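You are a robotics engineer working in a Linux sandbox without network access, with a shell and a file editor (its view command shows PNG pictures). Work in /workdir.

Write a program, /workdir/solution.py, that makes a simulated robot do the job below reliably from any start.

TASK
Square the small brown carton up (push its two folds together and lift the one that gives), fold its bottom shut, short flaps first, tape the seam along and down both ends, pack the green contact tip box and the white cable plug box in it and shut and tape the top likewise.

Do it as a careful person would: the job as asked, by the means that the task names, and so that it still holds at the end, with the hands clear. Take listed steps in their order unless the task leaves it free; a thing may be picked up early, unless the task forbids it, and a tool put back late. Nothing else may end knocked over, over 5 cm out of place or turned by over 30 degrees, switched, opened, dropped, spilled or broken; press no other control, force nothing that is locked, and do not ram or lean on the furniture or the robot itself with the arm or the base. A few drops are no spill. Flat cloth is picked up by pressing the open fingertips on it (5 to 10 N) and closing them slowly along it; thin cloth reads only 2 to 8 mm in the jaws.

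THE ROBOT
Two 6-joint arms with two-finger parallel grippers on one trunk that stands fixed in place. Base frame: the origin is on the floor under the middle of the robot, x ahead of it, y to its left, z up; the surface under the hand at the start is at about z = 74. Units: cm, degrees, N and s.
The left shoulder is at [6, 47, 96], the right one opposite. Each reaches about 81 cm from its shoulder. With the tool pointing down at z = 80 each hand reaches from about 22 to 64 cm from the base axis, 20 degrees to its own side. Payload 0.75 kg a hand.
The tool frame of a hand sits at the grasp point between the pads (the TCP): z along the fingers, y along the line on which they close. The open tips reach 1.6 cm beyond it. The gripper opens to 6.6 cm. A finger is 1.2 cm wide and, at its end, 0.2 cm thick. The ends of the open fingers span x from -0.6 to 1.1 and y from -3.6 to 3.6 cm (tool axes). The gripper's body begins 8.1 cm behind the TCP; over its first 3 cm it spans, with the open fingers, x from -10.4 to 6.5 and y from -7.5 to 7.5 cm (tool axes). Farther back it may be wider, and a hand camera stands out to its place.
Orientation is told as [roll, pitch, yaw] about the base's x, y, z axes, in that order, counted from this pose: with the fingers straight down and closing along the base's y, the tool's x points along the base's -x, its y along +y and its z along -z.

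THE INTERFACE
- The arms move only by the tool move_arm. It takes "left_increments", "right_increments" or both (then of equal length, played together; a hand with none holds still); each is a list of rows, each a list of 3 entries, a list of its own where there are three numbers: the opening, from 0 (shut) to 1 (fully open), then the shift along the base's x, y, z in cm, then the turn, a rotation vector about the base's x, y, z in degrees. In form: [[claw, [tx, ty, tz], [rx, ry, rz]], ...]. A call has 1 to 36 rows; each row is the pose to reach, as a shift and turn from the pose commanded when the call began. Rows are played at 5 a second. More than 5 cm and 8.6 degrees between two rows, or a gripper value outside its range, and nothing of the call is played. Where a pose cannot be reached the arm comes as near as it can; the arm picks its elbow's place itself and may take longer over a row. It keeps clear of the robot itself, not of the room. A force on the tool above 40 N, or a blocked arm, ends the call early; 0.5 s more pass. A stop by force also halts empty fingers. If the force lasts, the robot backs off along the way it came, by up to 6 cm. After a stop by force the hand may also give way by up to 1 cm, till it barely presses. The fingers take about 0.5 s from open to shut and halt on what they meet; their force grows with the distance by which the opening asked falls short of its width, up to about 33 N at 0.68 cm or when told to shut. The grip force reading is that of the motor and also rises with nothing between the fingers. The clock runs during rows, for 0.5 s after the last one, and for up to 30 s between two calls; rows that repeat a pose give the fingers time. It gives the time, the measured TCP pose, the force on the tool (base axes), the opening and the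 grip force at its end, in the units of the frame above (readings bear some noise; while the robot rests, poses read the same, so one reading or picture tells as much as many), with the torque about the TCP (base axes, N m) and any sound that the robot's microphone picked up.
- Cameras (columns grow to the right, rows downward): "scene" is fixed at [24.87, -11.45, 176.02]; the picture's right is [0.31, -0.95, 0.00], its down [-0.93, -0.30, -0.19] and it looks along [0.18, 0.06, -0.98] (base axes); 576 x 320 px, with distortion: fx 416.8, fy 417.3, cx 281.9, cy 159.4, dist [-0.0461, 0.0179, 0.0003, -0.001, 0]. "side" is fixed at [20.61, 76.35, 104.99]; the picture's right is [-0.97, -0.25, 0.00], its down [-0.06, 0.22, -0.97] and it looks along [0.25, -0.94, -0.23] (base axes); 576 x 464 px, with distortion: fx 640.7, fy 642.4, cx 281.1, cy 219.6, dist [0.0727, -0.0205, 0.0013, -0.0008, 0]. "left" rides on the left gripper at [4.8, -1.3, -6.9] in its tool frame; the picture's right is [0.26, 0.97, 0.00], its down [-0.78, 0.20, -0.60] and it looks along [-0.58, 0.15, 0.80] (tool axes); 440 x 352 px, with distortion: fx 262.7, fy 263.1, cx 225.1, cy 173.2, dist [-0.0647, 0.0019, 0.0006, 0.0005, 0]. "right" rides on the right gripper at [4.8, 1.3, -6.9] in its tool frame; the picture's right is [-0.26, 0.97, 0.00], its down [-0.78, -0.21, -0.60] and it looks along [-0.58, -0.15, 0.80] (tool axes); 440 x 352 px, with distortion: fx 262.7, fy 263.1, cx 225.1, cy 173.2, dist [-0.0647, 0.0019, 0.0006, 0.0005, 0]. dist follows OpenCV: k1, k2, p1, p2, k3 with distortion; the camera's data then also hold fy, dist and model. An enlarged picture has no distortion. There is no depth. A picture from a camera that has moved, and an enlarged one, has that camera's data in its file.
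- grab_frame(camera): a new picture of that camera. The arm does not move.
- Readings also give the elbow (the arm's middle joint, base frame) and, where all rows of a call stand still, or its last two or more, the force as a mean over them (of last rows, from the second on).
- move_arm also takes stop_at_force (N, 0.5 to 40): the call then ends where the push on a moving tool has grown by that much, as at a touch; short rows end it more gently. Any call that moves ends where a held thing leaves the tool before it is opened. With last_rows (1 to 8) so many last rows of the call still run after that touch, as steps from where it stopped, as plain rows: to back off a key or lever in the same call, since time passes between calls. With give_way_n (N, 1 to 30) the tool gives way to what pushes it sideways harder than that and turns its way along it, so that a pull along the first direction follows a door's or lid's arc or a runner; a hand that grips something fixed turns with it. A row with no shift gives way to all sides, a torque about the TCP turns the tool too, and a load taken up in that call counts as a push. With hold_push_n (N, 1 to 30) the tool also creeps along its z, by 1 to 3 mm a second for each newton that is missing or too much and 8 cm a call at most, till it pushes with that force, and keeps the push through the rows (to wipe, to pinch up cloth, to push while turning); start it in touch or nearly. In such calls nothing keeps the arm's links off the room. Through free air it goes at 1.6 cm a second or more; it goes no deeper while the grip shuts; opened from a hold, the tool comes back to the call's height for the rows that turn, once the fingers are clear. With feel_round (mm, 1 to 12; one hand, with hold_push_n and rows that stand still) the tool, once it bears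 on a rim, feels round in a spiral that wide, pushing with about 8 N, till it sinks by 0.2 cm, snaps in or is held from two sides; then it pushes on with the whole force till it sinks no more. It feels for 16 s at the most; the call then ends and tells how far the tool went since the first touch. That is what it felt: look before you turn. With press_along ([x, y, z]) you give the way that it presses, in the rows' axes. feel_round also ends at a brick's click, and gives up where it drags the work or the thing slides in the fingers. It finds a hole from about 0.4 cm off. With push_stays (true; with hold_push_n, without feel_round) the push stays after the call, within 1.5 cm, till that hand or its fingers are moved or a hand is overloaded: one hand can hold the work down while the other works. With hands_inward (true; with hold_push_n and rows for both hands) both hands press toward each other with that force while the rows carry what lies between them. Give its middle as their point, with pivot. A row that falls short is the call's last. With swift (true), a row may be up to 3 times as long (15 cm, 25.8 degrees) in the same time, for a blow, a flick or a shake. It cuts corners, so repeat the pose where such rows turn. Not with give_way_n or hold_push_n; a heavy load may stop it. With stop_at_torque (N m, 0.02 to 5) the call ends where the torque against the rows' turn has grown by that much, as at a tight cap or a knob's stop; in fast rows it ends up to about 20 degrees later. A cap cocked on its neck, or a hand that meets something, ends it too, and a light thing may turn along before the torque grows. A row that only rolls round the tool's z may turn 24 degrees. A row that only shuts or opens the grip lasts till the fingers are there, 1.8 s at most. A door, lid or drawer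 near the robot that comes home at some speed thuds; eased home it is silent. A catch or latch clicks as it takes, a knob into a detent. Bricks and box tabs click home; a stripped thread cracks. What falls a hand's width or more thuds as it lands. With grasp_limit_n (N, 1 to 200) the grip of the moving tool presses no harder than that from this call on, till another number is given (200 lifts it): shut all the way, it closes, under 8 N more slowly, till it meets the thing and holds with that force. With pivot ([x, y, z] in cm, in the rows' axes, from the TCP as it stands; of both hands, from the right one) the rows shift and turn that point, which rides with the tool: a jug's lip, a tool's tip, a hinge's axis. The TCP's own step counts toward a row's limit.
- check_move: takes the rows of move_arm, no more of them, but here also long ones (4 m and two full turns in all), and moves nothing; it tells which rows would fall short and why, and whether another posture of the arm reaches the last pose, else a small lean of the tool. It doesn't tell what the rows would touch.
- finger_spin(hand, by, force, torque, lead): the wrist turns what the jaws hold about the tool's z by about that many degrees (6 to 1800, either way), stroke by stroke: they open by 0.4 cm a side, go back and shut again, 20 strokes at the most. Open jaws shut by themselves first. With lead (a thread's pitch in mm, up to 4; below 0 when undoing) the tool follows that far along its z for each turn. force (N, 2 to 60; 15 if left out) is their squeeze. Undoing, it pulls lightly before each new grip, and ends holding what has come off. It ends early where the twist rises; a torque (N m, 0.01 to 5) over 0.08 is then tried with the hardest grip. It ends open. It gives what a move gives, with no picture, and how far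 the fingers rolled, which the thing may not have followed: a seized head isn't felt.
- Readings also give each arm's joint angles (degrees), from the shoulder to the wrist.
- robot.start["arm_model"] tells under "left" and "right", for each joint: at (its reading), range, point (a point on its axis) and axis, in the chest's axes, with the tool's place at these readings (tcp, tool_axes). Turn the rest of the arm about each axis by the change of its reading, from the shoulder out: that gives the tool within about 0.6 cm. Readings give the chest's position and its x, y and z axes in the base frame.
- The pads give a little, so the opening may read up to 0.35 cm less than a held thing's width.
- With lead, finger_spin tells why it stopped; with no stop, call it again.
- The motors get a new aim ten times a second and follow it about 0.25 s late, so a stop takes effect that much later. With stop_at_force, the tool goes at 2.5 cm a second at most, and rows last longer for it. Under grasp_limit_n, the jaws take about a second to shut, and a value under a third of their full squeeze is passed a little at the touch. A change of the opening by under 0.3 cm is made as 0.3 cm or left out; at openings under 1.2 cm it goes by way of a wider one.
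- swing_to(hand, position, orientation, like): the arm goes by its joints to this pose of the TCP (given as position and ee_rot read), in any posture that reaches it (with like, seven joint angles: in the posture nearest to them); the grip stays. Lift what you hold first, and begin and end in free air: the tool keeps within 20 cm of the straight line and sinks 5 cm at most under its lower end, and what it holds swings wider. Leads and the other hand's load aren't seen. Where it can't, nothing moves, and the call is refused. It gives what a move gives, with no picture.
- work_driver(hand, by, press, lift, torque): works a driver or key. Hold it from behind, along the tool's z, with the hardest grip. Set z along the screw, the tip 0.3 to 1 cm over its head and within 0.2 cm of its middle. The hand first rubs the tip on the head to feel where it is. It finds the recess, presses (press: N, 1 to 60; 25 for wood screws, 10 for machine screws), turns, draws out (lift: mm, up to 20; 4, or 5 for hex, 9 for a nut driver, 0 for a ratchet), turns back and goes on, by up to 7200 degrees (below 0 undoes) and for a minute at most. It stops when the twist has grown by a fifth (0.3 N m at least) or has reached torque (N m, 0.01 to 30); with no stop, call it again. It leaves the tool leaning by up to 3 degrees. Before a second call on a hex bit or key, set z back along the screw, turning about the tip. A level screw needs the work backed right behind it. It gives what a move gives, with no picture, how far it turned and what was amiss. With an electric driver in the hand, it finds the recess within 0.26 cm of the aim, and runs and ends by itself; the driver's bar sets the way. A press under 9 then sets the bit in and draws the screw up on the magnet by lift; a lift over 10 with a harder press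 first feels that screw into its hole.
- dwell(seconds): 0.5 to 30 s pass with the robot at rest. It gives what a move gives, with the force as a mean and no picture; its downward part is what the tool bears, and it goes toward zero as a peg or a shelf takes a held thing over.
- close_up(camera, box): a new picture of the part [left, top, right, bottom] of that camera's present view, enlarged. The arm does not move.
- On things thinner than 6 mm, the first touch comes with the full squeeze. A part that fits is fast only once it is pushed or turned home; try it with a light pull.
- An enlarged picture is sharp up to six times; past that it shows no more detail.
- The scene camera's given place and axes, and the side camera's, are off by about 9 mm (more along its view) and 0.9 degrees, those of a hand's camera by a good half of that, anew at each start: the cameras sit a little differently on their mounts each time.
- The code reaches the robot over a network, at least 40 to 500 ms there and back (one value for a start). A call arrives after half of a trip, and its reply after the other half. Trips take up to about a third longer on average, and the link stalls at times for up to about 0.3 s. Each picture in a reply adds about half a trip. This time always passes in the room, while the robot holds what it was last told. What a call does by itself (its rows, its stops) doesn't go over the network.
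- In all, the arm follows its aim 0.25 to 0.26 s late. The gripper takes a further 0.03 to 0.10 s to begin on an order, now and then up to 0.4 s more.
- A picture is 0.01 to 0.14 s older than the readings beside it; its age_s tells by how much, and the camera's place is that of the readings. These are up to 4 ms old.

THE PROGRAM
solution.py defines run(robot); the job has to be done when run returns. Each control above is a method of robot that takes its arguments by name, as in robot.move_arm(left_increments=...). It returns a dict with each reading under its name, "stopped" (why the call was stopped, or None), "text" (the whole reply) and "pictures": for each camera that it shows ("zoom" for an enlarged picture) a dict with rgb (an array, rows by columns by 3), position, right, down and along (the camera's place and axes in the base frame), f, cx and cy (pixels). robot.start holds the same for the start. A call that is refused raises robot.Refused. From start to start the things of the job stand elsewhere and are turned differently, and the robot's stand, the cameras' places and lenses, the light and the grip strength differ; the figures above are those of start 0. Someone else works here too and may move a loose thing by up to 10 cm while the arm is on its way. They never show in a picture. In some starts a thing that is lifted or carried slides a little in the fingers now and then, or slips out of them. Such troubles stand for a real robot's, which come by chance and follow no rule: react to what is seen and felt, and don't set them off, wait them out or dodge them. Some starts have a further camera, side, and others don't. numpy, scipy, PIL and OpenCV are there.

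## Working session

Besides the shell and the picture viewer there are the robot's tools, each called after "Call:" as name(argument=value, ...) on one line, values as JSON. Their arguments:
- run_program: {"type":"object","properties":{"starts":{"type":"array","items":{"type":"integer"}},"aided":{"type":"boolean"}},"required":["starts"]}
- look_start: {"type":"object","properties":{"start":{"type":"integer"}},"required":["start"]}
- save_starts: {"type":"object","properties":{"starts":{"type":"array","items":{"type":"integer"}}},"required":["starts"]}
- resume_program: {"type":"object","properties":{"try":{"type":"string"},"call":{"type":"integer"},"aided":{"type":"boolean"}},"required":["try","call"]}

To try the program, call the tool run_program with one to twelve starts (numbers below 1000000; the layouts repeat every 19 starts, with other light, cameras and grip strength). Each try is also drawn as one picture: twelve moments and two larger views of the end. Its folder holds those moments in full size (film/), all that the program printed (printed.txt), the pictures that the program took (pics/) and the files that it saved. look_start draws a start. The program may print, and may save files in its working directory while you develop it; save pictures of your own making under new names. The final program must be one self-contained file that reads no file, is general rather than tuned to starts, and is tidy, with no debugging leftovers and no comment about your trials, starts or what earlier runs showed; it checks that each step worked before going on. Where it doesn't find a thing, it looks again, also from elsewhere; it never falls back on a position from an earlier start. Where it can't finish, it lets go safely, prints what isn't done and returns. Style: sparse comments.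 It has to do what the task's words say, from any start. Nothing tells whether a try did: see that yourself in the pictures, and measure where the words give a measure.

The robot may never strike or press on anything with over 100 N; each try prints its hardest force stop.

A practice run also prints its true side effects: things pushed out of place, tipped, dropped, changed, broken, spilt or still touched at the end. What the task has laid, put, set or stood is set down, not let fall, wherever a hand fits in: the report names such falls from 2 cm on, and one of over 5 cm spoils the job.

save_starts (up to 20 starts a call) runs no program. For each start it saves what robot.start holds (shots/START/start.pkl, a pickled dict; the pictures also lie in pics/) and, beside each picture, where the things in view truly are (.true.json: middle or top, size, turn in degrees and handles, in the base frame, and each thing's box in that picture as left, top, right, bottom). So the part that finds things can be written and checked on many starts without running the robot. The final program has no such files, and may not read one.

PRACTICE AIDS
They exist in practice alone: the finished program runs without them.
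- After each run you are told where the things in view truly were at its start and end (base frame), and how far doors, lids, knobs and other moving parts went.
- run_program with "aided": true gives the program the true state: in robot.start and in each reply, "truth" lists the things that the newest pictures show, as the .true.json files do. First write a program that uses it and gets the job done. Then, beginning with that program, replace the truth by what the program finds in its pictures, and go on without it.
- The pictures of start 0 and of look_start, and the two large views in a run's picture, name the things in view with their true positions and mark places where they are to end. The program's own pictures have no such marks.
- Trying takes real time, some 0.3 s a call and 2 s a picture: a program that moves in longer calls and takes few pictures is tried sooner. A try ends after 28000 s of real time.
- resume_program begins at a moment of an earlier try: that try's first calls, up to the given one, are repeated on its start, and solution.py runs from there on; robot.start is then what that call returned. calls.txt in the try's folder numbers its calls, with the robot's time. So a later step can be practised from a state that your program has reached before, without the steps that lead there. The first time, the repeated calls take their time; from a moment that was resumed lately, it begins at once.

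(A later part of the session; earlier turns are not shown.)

```bash
cd /workdir; grep SW runs/040_start0/log.txt | sort -k4 -n | awk '{print $2,$4,$6}' | tr '\n' ';'; tail -30 runs/040_start0/log.txt | cut -c1-150; grep -h -e '>>' runs/040_start{11,8}/log.txt
```

```text
no 0.0 1.1;no 0.0 1.7;no 0.0 10.4;no 0.0 10.7;no 0.0 11.8;no 0.0 12.8;no 0.0 14.0;no 0.0 3.3;no 0.0 3.7;no 0.0 4.0;no 0.0 4.5;no 0.0 4.8;no 0.0 5.4;no 0.0 7.0;no 0.0 7.7;no 0.0 8.1;no 0.0 8.3;no 0.0 8.3;no 0.0 8.4;no 0.0 8.5;ok 0.0 0.4;ok 0.0 0.5;ok 0.0 0.5;ok 0.0 0.6;ok 0.0 0.7;ok 0.0 0.8;ok 0.0 1.1;ok 0.0 1.1;ok 0.0 1.2;ok 0.0 1.3;ok 0.0 1.3;ok 0.0 1.6;ok 0.0 1.6;ok 0.0 1.7;ok 0.0 1.7;ok 0.0 1.9;ok 0.0 10.0;ok 0.0 2.3;ok 0.0 2.3;ok 0.0 2.3;ok 0.0 2.7;ok 0.0 2.7;ok 0.0 2.8;ok 0.0 4.2;ok 0.0 6.3;ok 0.0 8.2;ok 0.0 9.3;ok 0.0 9.9;no 0.1 3.3;ok 0.3 1.8;ok 0.4 1.6;no 0.5 0.8;ok 0.5 0.9;ok 1.1 5.4;ok 1.9 4.4;ok 2.0 1.8;ok 2.3 4.1;no 2.6 3.9;no 2.9 4.2;ok 3.0 2.0;ok 4.2 6.9;ok 6.2 9.4; r [ 42.13 -56.76  91.32] e [0.28 0.07 0.12] er [-0.1 -0.3  0.3] w 2.17
 r [ 41.84 -56.86 106.45] e [-0.01 -0.03  0.25] er [-0.2 -0.2  0.2] w 2.17
8.32 [  4.4   -0.99  99.17  51.08  28.53 -61.47]
SW ok  sink 0.0 dev 1.7 dq [  26.   11.   -7.   38.  -36. -208.] 1.68
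[ 51.  29. -61.] r [ 56.98 -35.82 113.46] e [ 0.03 -0.2   0.06] er [ 0.1 -0.  -0.2] w 2.17
[ 14.  12. -28.] r [ 52.52 -27.82 111.73] e [0.03 0.08 0.19] er [ 0.3 -0.  -0.2] w 2.17
[  1.   2. -14.] r [ 51.38 -25.99 107.04] e [-0.11  0.18  0.5 ] er [ 0.5 -0.7  0.2] w 2.17
[-7. 14. -5.] r [ 51.06 -25.19 112.81] e [0.07 0.11 0.27] er [ 0.3 -0.1  0.1] w 2.17
[-51.  22.  40.] r [ 46.95 -18.31 113.15] e [-0.05  0.08  0.67] er [ 0.8 -0.4 -0.2] w 2.17
[-60.  30.  52.] r [ 43.89 -13.16 113.12] e [-0.11  0.04  0.64] er [ 0.6 -0.5 -0.1] w 2.17
[-66.  45.  58.] r [ 39.22  -4.95 113.04] e [ 0.03 -0.08  0.77] er [ 1.1 -0.2 -0.1] w 2.17
[-77.  69.  42.] r [ 32.8    6.02 109.08] e [-0.01 -0.16  0.86] er [ 1.2 -0.2 -0.3] w 2.17
[-84.  78.  28.] r [ 30.17  10.53 104.1 ] e [-0.05 -0.13  0.82] er [ 1.2 -0.3 -0. ] w 2.17
[-86.  77.  36.] r [30.03 10.7  97.9 ] e [-0.19  0.04  0.62] er [ 0.9 -0.2  0.2] w 2.17
  >> 146 stopped in row 6 (right hand): the arm was blocked; the commanded pose is now the measured one
[-82.  72.  46.] r [31.53  8.46 92.87] e [0. 0. 0.] er [0. 0. 0.] w 2.17
[ 11.  12. -25.] r [ 52.81 -27.82 113.05] e [0.32 0.08 1.51] er [ 0.8 -1.2 -0.6] w 2.17
  >> 151 right hand out of reach, approached as far as the arm can: row 7 (row 7: the arm can't take that pose from this posture; short by 0.8 cm and 
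[ 42.   2. -55.] r [ 52.8  -28.07 106.93] e [ 0.31 -0.17  8.39] er [ 0.5 -0.4 -1.4] w 2.17
  >> 153 right hand out of reach, approached as far as the arm can: row 2 (row 2: the arm can't take that pose from this posture; short by 0.7 cm and 
[ 45.   2. -58.] r [ 52.2  -26.87 106.71] e [ 0.96 -1.14  8.17] er [ 0.8 -0.2 -0.2] w 2.17
[  6.   7. -19.] r [ 52.48 -26.82 109.03] e [ 1.24 -1.09  7.49] er [ 0.7  0.4 -0.8] w 2.17
[  3.  13. -16.] r [ 52.55 -26.74 112.11] e [ 1.31 -1.01  7.57] er [ 0.4  0.4 -0.7] w 2.17
[-37.  16.  24.] r [ 50.18 -23.03 111.93] e [ 1.18 -1.17  7.45] er [ 0.2  0.4 -1.3] w 2.17
[-50.  20.  39.] r [ 48.08 -19.74 112.35] e [ 1.08 -1.35  7.87] er [ 0.4  0.1 -1.2] w 2.17
[-59.  29.  51.] r [ 44.9  -14.48 112.68] e [ 0.9  -1.28  8.2 ] er [ 0.5  0.2 -1.2] w 2.17
[-66.  44.  58.] r [ 40.06  -6.03 112.3 ] e [ 0.87 -1.16  8.03] er [ 0.7  0.2 -1. ] w 2.17
[-78.  68.  44.] r [ 33.53   4.92 108.43] e [ 0.72 -1.26  8.21] er [ 1.5 -0.2 -0.8] w 2.17
[-87.  77.  39.] r [30.97  9.52 97.66] e [ 0.75 -1.14  8.38] er [ 1.6 -0.5 -0.7] w 2.17
[-78.  61.  59.] r [ 34.64   3.84 103.15] e [ 0.99 -0.89  7.07] er [-0.   0.4 -0.9] w 2.17
  >> 146 stopped in row 5 (right hand): the arm was blocked; the commanded pose is now the measured one
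  >> 148 stopped in row 5 (right hand): the arm was blocked; the commanded pose is now the measured one
  >> 151 right hand out of reach, approached as far as the arm can: row 5 (row 5: joint 4 at its end (1 is at the shoulder); short by 0.7 cm and 1.0 degrees)
  >> 171 stopped in row 5 (right hand): the arm was blocked; the commanded pose is now the measured one
  >> 9 stopped in row 6 (left hand): the held thing left the tool; the commanded pose is now the measured one
  >> 42 stopped in row 5 (right hand): the arm was blocked; the commanded pose is now the measured one
  >> 47 right hand out of reach, approached as far as the arm can: row 7 (row 7: the arm can't take that pose from this posture; short by 0.8 cm and 1.0 degrees)
  >> 49 right hand out of reach, approached as far as the arm can: row 2 (row 2: the arm can't take that pose from this posture; short by 0.7 cm and 0.0 degrees)
```

```bash
cd /workdir; ls; wc -l src/*; ls runs | tail -20
```

```text
dev
m1.png
m2.png
pics
runs
shots
solution.py
src
start0
   92 src/a_geom.py
  161 src/b_arm.py
  136 src/c_eye.py
   37 src/dev_head.py
  426 total
029_start0
030_start0
031_start0
032_start0
033_start0
033_start5
034_start0
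035_start0
036_start0
037_start0
038_start0
038_start11
038_start14
038_start8
039_start0
039_start11
039_start8
040_start0
040_start11
040_start8
```

```bash
cd /workdir; cat src/a_geom.py src/b_arm.py
```

```text
"""Erect a flat carton, shut and tape its bottom, pack two boxes in it, shut and tape its top.

Units are cm, degrees and N, in the robot's base frame.
"""
from collections import namedtuple

import cv2
import numpy as np
from scipy.optimize import least_squares, minimize
from scipy.spatial.transform import Rotation

X, Y, Z = np.eye(3)
DOWN = np.diag([-1.0, 1.0, -1.0])
TABLE = 74.0
PLATFORM_FRONT, PLATFORM_TOP = 18.0, 83.3
TIP, OPEN = 1.6, 6.6

Pose = namedtuple("Pose", "p R opening", defaults=[None])


class Trouble(Exception):
    """A step did not work."""


def vec(*values):
    return np.array(values, float)


def unit(v):
    return np.asarray(v, float) / np.linalg.norm(v)


def sin(angle):
    return np.sin(np.radians(angle))


def cos(angle):
    return np.cos(np.radians(angle))


def wrap(angle, period=360):
    return (angle + period / 2) % period - period / 2


def heading(angle):
    return vec(cos(angle), sin(angle), 0)


def bearing(v):
    return np.degrees(np.arctan2(v[1], v[0]))


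def rot(axis, angle):
    return cv2.Rodrigues(unit(axis) * np.radians(angle))[0]


def from_rotvec(v):
    return cv2.Rodrigues(np.radians(np.asarray(v, float)))[0]


def to_rotvec(R):
    return np.degrees(Rotation.from_matrix(R).as_rotvec())


def aim(azimuth, lean, roll=0):
    """Fingers leaning from straight down toward azimuth; at roll 0 the bracket is on that side."""
    return rot(Z, azimuth) @ rot(Y, -lean) @ DOWN @ rot(Z, roll)


def by_tip(tip, R, opening=None):
    return Pose(tip - TIP * R[:, 2], R, opening)


def shifted(pose, shift, opening=None):
    return Pose(pose.p + shift, pose.R, opening)


def backed(pose, distance, opening=None):
    return shifted(pose, -distance * pose.R[:, 2], opening)


def steps_between(a, b, speed, turn):
    most = max(np.linalg.norm(b.p - a.p) / speed, np.linalg.norm(to_rotvec(b.R @ a.R.T)) / turn)
    return max(1, int(np.ceil(most - 1e-6)))


def between(a, b, steps):
    turn = to_rotvec(b.R @ a.R.T)
    return [Pose(a.p + (b.p - a.p) * t, from_rotvec(turn * t) @ a.R, b.opening)
            for t in np.arange(1, steps + 1) / steps]


# ---------------------------------------------------------------- arms

LIMITS = vec([-175, 175], [-104, 70], [2, 178], [-175, 175], [-105, 126], [-175, 175])
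UPPER_ARM, FOREARM, WRIST = vec(5.955, 0, 30), 30.0, 20.0
FLANGE = rot(Y, -90) @ DOWN
FRICTION = vec(0.25, 0.95, 0.62, 0.37, 0.42, 0.37)  # degrees that a moving joint trails by
COMPLIANCE = vec(1.0, 0.62, 0.33, 1.25, 0.68, 2.5)  # degrees per N m
SAG = (3.8 * Z, vec(0, 0, -12))
# Outline of the gripper in its tool frame: tips, rail, camera, bracket, motor.
OUTLINE = vec([0, 3.6, 1.6], [0, -3.6, 1.6], [0, 7.5, -8.5], [0, -7.5, -8.5], [0, 7.5, -11],
              [0, -7.5, -11], [6.5, 0, -7], [-10.4, 0, -8.5], [-10.4, 0, -13], [3, 0, -20], [-3, 0, -20])


class Hand:
    """One arm: its kinematics, and commands that allow for the friction and give of its joints."""

    def __init__(self, name, readings):
        self.name = name
        self.side = 1 if name == "right" else -1
        self.shoulder = vec(*readings["chest position"]) + readings["arm_model"][name]["point"][1]
        self.opening = OPEN
        self.load = None
        self.read(readings)
        self.command = self.at
        self.restart()

    def read(self, readings):
        turn = Rotation.from_euler("xyz", readings[self.name + "_ee_rot"], degrees=True)
        self.at = Pose(vec(*readings[self.name + "_position"]), turn.as_matrix() @ DOWN)
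        self.joints = np.delete(vec(*readings[self.name + "_joint angles"]), 2)
        self.width = readings[self.name + "_grip_width"]

    def restart(self):
        """Plan the next move from where the hand is, not from where it was meant to be."""
        self.goal, self.q = self.at, self.joints
        asked = self.solve(self.command, self.q)
        lag = 0 if asked is None else asked - self.q - self.give(self.q)
        self.lag = np.clip(lag / FRICTION, -1, 1)

    def chain(self, q):
        base = rot(Z, self.side * q[0])
        elbow = self.shoulder + base @ rot(Y, q[1]) @ UPPER_ARM
        forearm = base @ rot(Y, q[1] + q[2] - 90)
        wrist = elbow + FOREARM * forearm[:, 0]
        rolled = forearm @ rot(X, self.side * q[3])
        R = rolled @ rot(Y, q[4]) @ rot(X, self.side * q[5]) @ FLANGE
        axes = [self.side * Z, base[:, 1], base[:, 1], self.side * forearm[:, 0], rolled[:, 1], self.side * R[:, 2]]
        points = [self.shoulder, self.shoulder, elbow, wrist, wrist, wrist]
        return Pose(wrist + WRIST * R[:, 2], R), np.array(axes), np.array(points)

    def pose_of(self, q):
        return self.chain(q)[0]

    def stretch(self, pose):
        return np.linalg.norm(pose.p - WRIST * pose.R[:, 2] - self.shoulder)

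    def postures(self, pose):
        d = pose.p - WRIST * pose.R[:, 2] - self.shoulder
        length, upper = np.linalg.norm(d), np.linalg.norm(UPPER_ARM)
        if length > upper + FOREARM - 0.1:
            return []
        rise = np.arctan2(d[2], np.hypot(d[0], d[1]))
        up = rise + np.arccos((upper ** 2 + length ** 2 - FOREARM ** 2) / (2 * upper * length))
        down = rise - np.arccos((FOREARM ** 2 + length ** 2 - upper ** 2) / (2 * FOREARM * length))
        q2 = 90 - np.degrees(up + np.arctan2(UPPER_ARM[0], UPPER_ARM[2]))
        q3 = 90 - np.degrees(down) - q2
        M = (rot(Z, bearing(d)) @ rot(Y, q2 + q3 - 90)).T @ pose.R @ FLANGE.T
        q5 = np.degrees(np.arccos(np.clip(M[0, 0], -1, 1)))
        q1, q4, q6 = self.side * vec(bearing(d), bearing([-M[2, 0], M[1, 0]]), bearing([M[0, 2], M[0, 1]]))
        return [vec(q1, q2, q3, q4, q5, q6), vec(q1, q2, q3, wrap(q4 + 180), -q5, wrap(q6 + 180))]

    def solve(self, pose, near):
        options = [near + wrap(q - near) for q in self.postures(pose)]
        return min(options, key=lambda q: np.abs(q - near).sum(), default=None)

    def margin(self, poses, q):
        """How far a path keeps from joint limits, full stretch and the straight wrist, in degrees."""
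        worst = 30.0
        for pose in poses:
            last, q = q, self.solve(pose, q)
            if q is None:
                return -100.0
            worst = min(worst, (q - LIMITS[:, 0]).min(), (LIMITS[:, 1] - q).min(),
                        8 * (60 - self.stretch(pose)), 25 - np.abs(q - last).max())
        return worst

    def best_posture(self, path):
        poses = [path[0]] + [p for a, b in zip(path, path[1:]) for p in between(a, b, steps_between(a, b, 2, 4))]
        options = [(self.margin(poses, q), q) for q in self.postures(path[0])]
        return max(options, key=lambda o: o[0] - np.abs(o[1] - self.joints).max() / 60, default=(-100.0, None))

    def torques(self, q, force, point):
        pose, axes, points = self.chain(q)
        return (np.cross(pose.p + pose.R @ point - points, force) * axes).sum(axis=1) / 100

    def give(self, q, push=None):
        loads = [load for load in (SAG, self.load, push) if load is not None]
        return COMPLIANCE * sum(self.torques(q, *load) for load in loads)

    def advance(self, pose, push):
        q = self.solve(pose, self.q)
        if q is None:
            raise Trouble(f"the {self.name} hand cannot reach {np.round(pose.p)}")
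        self.lag = np.clip(self.lag + (q - self.q) / 0.12, -1, 1)
        self.goal, self.q = pose, q
        if pose.opening is not None:
            self.opening = pose.opening
        return self.pose_of(q + FRICTION * self.lag + self.give(q, push))._replace(opening=self.opening)


class Arms:
    def __init__(self, robot):
        self.robot = robot
        self.left, self.right = Hand("left", robot.start), Hand("right", robot.start)
        self.heard = ""

    def call(self, control, **arguments):
        reply = getattr(self.robot, control)(**arguments)
        self.left.read(reply)
        self.right.read(reply)
        self.heard += " ".join(line for line in reply["text"].splitlines() if line.startswith("heard"))
        return reply

    def move(self, paths, speed=2.5, turn=5.5, push=None, **options):
        """Lead hands through their lists of poses in step. Returns why it was stopped, if it was."""
        paths = {hand: [path] if isinstance(path, Pose) else path for hand, path in paths.items()}
        rows = {hand: [hand.command] for hand in paths}
        for index in range(max(map(len, paths.values()))):
            targets = {hand: path[min(index, len(path) - 1)] for hand, path in paths.items()}
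            steps = max(steps_between(hand.goal, target, speed, turn) for hand, target in targets.items())
            legs = {hand: between(hand.goal, target, steps) for hand, target in targets.items()}
            for step in range(steps):
                commands = {hand: hand.advance(leg[step], push) for hand, leg in legs.items()}
                parts = max(steps_between(rows[hand][-1], row, 4.8, 8.3) for hand, row in commands.items())
                for hand, row in commands.items():
                    rows[hand] += between(rows[hand][-1], row, parts)
        for first in range(1, len(next(iter(rows.values()))), 36):
            for hand in paths:
                chunk = rows[hand][first:first + 36]
                options[hand.name + "_increments"] = [
                    [row.opening / OPEN, (row.p - hand.command.p).tolist(), to_rotvec(row.R @ hand.command.R.T).tolist()]
                    for row in chunk]
                hand.command = chunk[-1]
            stopped = self.call("move_arm", **options)["stopped"]
            if stopped:
                for hand in paths:
                    hand.command = hand.at
                    hand.restart()
                return stopped
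        return None

    def swing(self, hand, q):
        pose = hand.pose_of(q)
        angles = Rotation.from_matrix(pose.R @ DOWN.T).as_euler("xyz", degrees=True)
        reply = self.call("swing_to", hand=hand.name, position=pose.p.tolist(), orientation=angles.tolist(),
                          like=np.insert(q, 2, 0).tolist())
        hand.command = hand.at if reply["stopped"] else pose
        hand.restart()
        return reply["stopped"]
```

```bash
cd /workdir; cat src/c_eye.py src/dev_head.py dev/env.py
```

```text
# ---------------------------------------------------------------- seeing

class View:
    """A picture, with its camera's place corrected by a small turn and shift."""

    def __init__(self, picture, correction):
        self.picture = picture
        self.axes = from_rotvec(correction[:3]) @ np.column_stack([picture[k] for k in ("right", "down", "along")])
        self.position = picture["position"] + correction[3:]
        self.focal = vec(picture["f"], picture.get("fy") or picture["f"])
        self.middle = vec(picture["cx"], picture["cy"])
        self.bend = picture["dist"][:2] if picture.get("dist") is not None else (0, 0)
        self.size = picture["rgb"].shape[1::-1]

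    def project(self, points):
        local = (points - self.position) @ self.axes
        flat = local[..., :2] / local[..., 2:]
        r2 = (flat ** 2).sum(axis=-1, keepdims=True)
        return self.middle + self.focal * flat * (1 + self.bend[0] * r2 + self.bend[1] * r2 ** 2)

    def scale(self, point):
        return self.focal[0] / ((point - self.position) @ self.axes[:, 2])

    def from_above(self, height, per_cm=4):
        """The picture laid out on a level plane, with the place of each pixel."""
        x, y = np.meshgrid(np.arange(10, 90, 1 / per_cm), np.arange(-95, 60, 1 / per_cm), indexing="ij")
        places = np.dstack([x, y, np.full_like(x, height)])
        return Colours(cv2.remap(self.picture["rgb"], self.project(places).astype(np.float32), None, cv2.INTER_LINEAR)), places

    def fill(self, solids, fine=1):
        """Mask of convex solids, each given by its corners."""
        mask = np.zeros((self.size[1] * fine, self.size[0] * fine), np.uint8)
        for corners in solids:
            pixels = ((self.project(corners) + 0.5) * fine - 0.5) * 16
            cv2.fillConvexPoly(mask, cv2.convexHull(np.clip(pixels, -1e6, 1e6).astype(np.int32)), 1, shift=4)
        return mask


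class Colours:
    def __init__(self, rgb):
        r, g, b = cv2.split(cv2.GaussianBlur(rgb.astype(np.float32), (0, 0), 0.8))
        warmth = (r - b) / (r + b + 20)
        redness = (r - g) / (r + g + 20)
        greenness = (g - np.maximum(r, b)) / (g + 20)
        self.light = np.maximum(np.maximum(r, g), b)
        self.green = greenness > 0.08
        self.blue = (warmth < -0.11) & (b > g)
        self.red = (redness > 0.18) & (g - b < 0.22 * (r - g))
        self.orange = (warmth > 0.37) & (redness > 0.1) & ~self.red
        self.brown = (warmth > 0.09) & (warmth < 0.4) & (redness > 0.02) & ~self.red
        grey = (np.abs(warmth) < 0.11) & ~self.green
        table_light = np.median(self.light[self.blue]) if self.blue.sum() > 500 else 150
        self.white = grey & (self.light > min(0.95 * table_light, 215))
        self.dark = grey & (self.light < 0.75 * table_light)


def blobs(mask, clean=3):
    """Masks of the connected parts, largest first."""
    mask = cv2.morphologyEx(mask.astype(np.uint8), cv2.MORPH_OPEN, np.ones((clean, clean), np.uint8))
    count, labels, stats, _ = cv2.connectedComponentsWithStats(mask)
    return [labels == 1 + i for i in np.argsort(-stats[1:, cv2.CC_STAT_AREA])[:12]]


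def closed(mask, size):
    return cv2.morphologyEx(mask.astype(np.uint8), cv2.MORPH_CLOSE, cv2.getStructuringElement(cv2.MORPH_ELLIPSE, (size, size))) > 0


def block(x, y, z):
    return vec(*[(i, j, k) for i in x for j in y for k in z])


def placed(solids, position, R):
    return [corners @ R.T + position for corners in solids]


def climb(score, start, steps, rounds=5):
    """Pattern search for the greatest score, with steps that halve."""
    best, steps = vec(*start), vec(*steps)
    top = score(best)
    for _ in range(rounds):
        for _ in range(12):
            trials = [best + sign * step for step in np.diag(steps) for sign in (1, -1)]
            scores = vec(*map(score, trials))
            if scores.max() <= top:
                break
            gains = np.maximum(scores - top, 0)
            blend = best + (vec(*trials) - best).T @ gains / gains.max()
            top, best = max((score(blend), blend), (scores.max(), trials[scores.argmax()]), key=lambda o: o[0])
        steps = steps / 2
    return best, top


def fit_outline(view, evidence, model, start, steps):
    """Settings of the model whose outline holds most evidence."""
    fine = cv2.resize(evidence.astype(np.float32), None, fx=2, fy=2)

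    def score(settings):
        mask = view.fill(model(settings), 2)
        return cv2.mean(fine, mask)[0] * cv2.countNonZero(mask)

    return climb(score, start, steps)[0]


def find_tip(view, pose):
    """Pixel of the shut fingers' end, and the point of the gripper that it shows."""
    tip = pose.p + TIP * pose.R[:, 2]
    expected, scale = view.project(tip), view.scale(tip)
    ahead = unit(view.project(tip + pose.R[:, 2]) - expected)
    parts = blobs(Colours(view.picture["rgb"]).dark)
    if not parts:
        return None
    pixels = np.argwhere(parts[0])[:, ::-1]
    pixels = pixels[np.linalg.norm(pixels - expected, axis=1) < 5.5 * scale]
    if len(pixels) < 3 * scale ** 2:
        return None
    reach = (pixels - expected) @ ahead
    end = pixels[reach > reach.max() - 0.25 * scale]
    if np.ptp(end, axis=0).max() > 1.5 * scale or reach.max() > 4.5 * scale:
        return None
    found = end.mean(axis=0)
    found += ahead * (reach.max() - (found - expected) @ ahead)
    corners = tip + np.outer([-0.5, 0.7], pose.R[:, 0])
    return found, corners[np.argmax(view.project(corners) @ ahead)]


def fit_camera(sightings):
    """Correction of the overhead camera that puts the fingertips where the arms read them."""
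    def misses(correction):
        views = [View(picture, correction) for picture, _, _ in sightings]
        seen = [(view.project(point) - pixel) / view.scale(point) for view, (_, pixel, point) in zip(views, sightings)]
        return np.concatenate([np.ravel(seen) / 0.25, correction / vec(0.6, 0.6, 0.6, 0.6, 0.6, 0.9)])

    fit = least_squares(misses, np.zeros(6), loss="soft_l1", f_scale=1.5)
    return fit.x, fit.fun[:-6].reshape(-1, 2) * 0.25


# ---- dev
import json, pickle, base64, builtins, time
np.set_printoptions(precision=2, suppress=True, linewidth=200)
def log(*a):
    open('log.txt','a').write(' '.join(f'{x:.2f}' if isinstance(x,(float,np.floating)) else str(x) for x in a)+'\n')
class Spy:
    "counts calls, logs odd replies"
    def __init__(s,robot,n=0): s.r=robot; s.n=n; s.start=robot.start; s.Refused=robot.Refused; s.truth=robot.start.get('truth')
    def __getattr__(s,name):
        if name.startswith('__'): raise AttributeError(name)
        def f(**kw):
            try: r=getattr(s.r,name)(**kw)
            except s.r.Refused as e:
                log('  refused',name,str(e)[:200]); s.n+=1; raise
            s.n+=1
            if r.get('truth'): s.truth=r['truth']
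            if name in('move_arm','swing_to','dwell'):
                extra=[l for l in r['text'].split('\n') if l and not l.startswith(('clock','left_','right_','chest','left joints','right joints','stops so far'))]
                if extra: log('  >>',s.n,' | '.join(extra)[:260])
            return r
        return f
def things(t):
    if isinstance(t,dict): t=t.get('things',t)
    return {x['name'].replace('small brown carton','c').replace(' bottom flap','B').replace(' top flap','T').replace(' wall','W').replace('c ','').strip():x for x in t or []}
def tell(t,skip=('shirt','cloth','leaflet','box','gun','rag','towel','inside')):
    return ' '.join(f"{n}:{x['now']}" if 'now' in x else f"{n}:{x.get('centre',x.get('top'))} y{x.get('yaw')} t{x.get('tilt')}" for n,x in sorted(things(t).items()) if not any(k in n for k in skip) and abs(x.get('now',1))>0.6 and n!='backW')
def show(h,tag=''):
    log(tag,h.name[0],h.at.p,'e',h.at.p-h.goal.p,'er',np.round(to_rotvec(h.at.R@h.goal.R.T),1),'w',h.width)
REC=[]
_call=Arms.call
def _call2(self,control,**kw):
    r=_call(self,control,**kw)
    for h in (self.left,self.right):
        if control=='move_arm' and h.name+'_increments' in kw and not r['stopped']:
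            REC.append((self.robot.n,h.name,h.joints,h.solve(h.command,h.joints),h.q,h.lag,r[h.name+'_ft_force'],r[h.name+'_moment'],h.load is not None))
    return r
Arms.call=_call2
import glob,json,pickle,re,sys
for _f in sorted(glob.glob('/workdir/src/[a-z]_*.py')): exec(open(_f).read())
from PIL import Image
np.set_printoptions(precision=2, suppress=True, linewidth=200)
def load(f):
    p=json.load(open(f.replace('.png','.json')))
    p={k:(np.array(v) if isinstance(v,list) else v) for k,v in p.items()}
    p['rgb']=np.array(Image.open(f).convert('RGB')); return p
def tr(i):
    T={}
    for f in glob.glob(f'/workdir/shots/{i%19}/pics/000_*.true.json'):
        t=json.load(open(f)); t=t if isinstance(t,list) else t['things']
        for x in t: T[x['name']]=x
    return T
def draw(view,solids,col=(255,255,0),im=None):
    im=view.picture['rgb'].copy() if im is None else im
    for c in solids: cv2.polylines(im,[cv2.convexHull((view.project(c)*16).astype(np.int32))],True,col,1,cv2.LINE_AA,4)
    return im
def sheet(ims,cols,f='/workdir/m1.png',s=1):
    ims=[cv2.resize(i,None,fx=s,fy=s,interpolation=cv2.INTER_AREA) for i in ims]
    h=max(i.shape[0] for i in ims); w=max(i.shape[1] for i in ims); W=np.zeros((h*((len(ims)+cols-1)//cols),w*cols,3),np.uint8)
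    for k,i in enumerate(ims): W[k//cols*h:k//cols*h+i.shape[0],k%cols*w:k%cols*w+i.shape[1]]=i
    cv2.imwrite(f,W[...,::-1])
S0=pickle.load(open('/workdir/shots/0/start.pkl','rb')); HL,HR=Hand('left',S0),Hand('right',S0)
def truecam(st,files):
    "scene camera correction from the true places of the things"
    t=tr(st); obs=[]
    for f in files:
        pic=load(f); v=View(pic,np.zeros(6)); C=Colours(pic['rgb'])
        L=[]
        for n,m in (('green contact tip box',C.green),('white cable plug box',C.white)):
            x=t[n]; sz=vec(*x['size'])/2; L.append((x,[block([-sz[0],sz[0]],[-sz[1],sz[1]],[0,2*sz[2]])],np.where(closed(m,15),1,np.where(C.blue,-1,0))))
        if 'small brown carton' in t: L.append((t['small brown carton'],[block([-12,29.1],[-13.55,13.55],[0,0.9])],np.where(C.brown,1,np.where(C.blue,-1,-.3))))
        for x,sol,ev in L:
            md=lambda s:placed(sol,vec(s[0],s[1],74),rot(Z,s[2])); g=vec(*x['centre'][:2],x['yaw'])
            u=v.project(md(g)[0])
            if (u<0).any() or (u>v.size).any(): continue
            fi=fit_outline(v,ev,md,g,(1,1,4)); k=[0.5,0.5,0.5] if sol[0].max()<20 else None
            obs.append((pic,v.project(md(fi)[0].mean(0)),md(g)[0].mean(0)))
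    def f(c): return np.r_[np.ravel([(View(p,c).project(P)-u)/View(p,c).scale(P)/.08 for p,u,P in obs]),c/vec(.6,.6,.6,.6,.6,.9)]
    r=least_squares(f,np.zeros(6)); return r.x,np.abs(r.fun[:-6]).max()*.08,len(obs)
```

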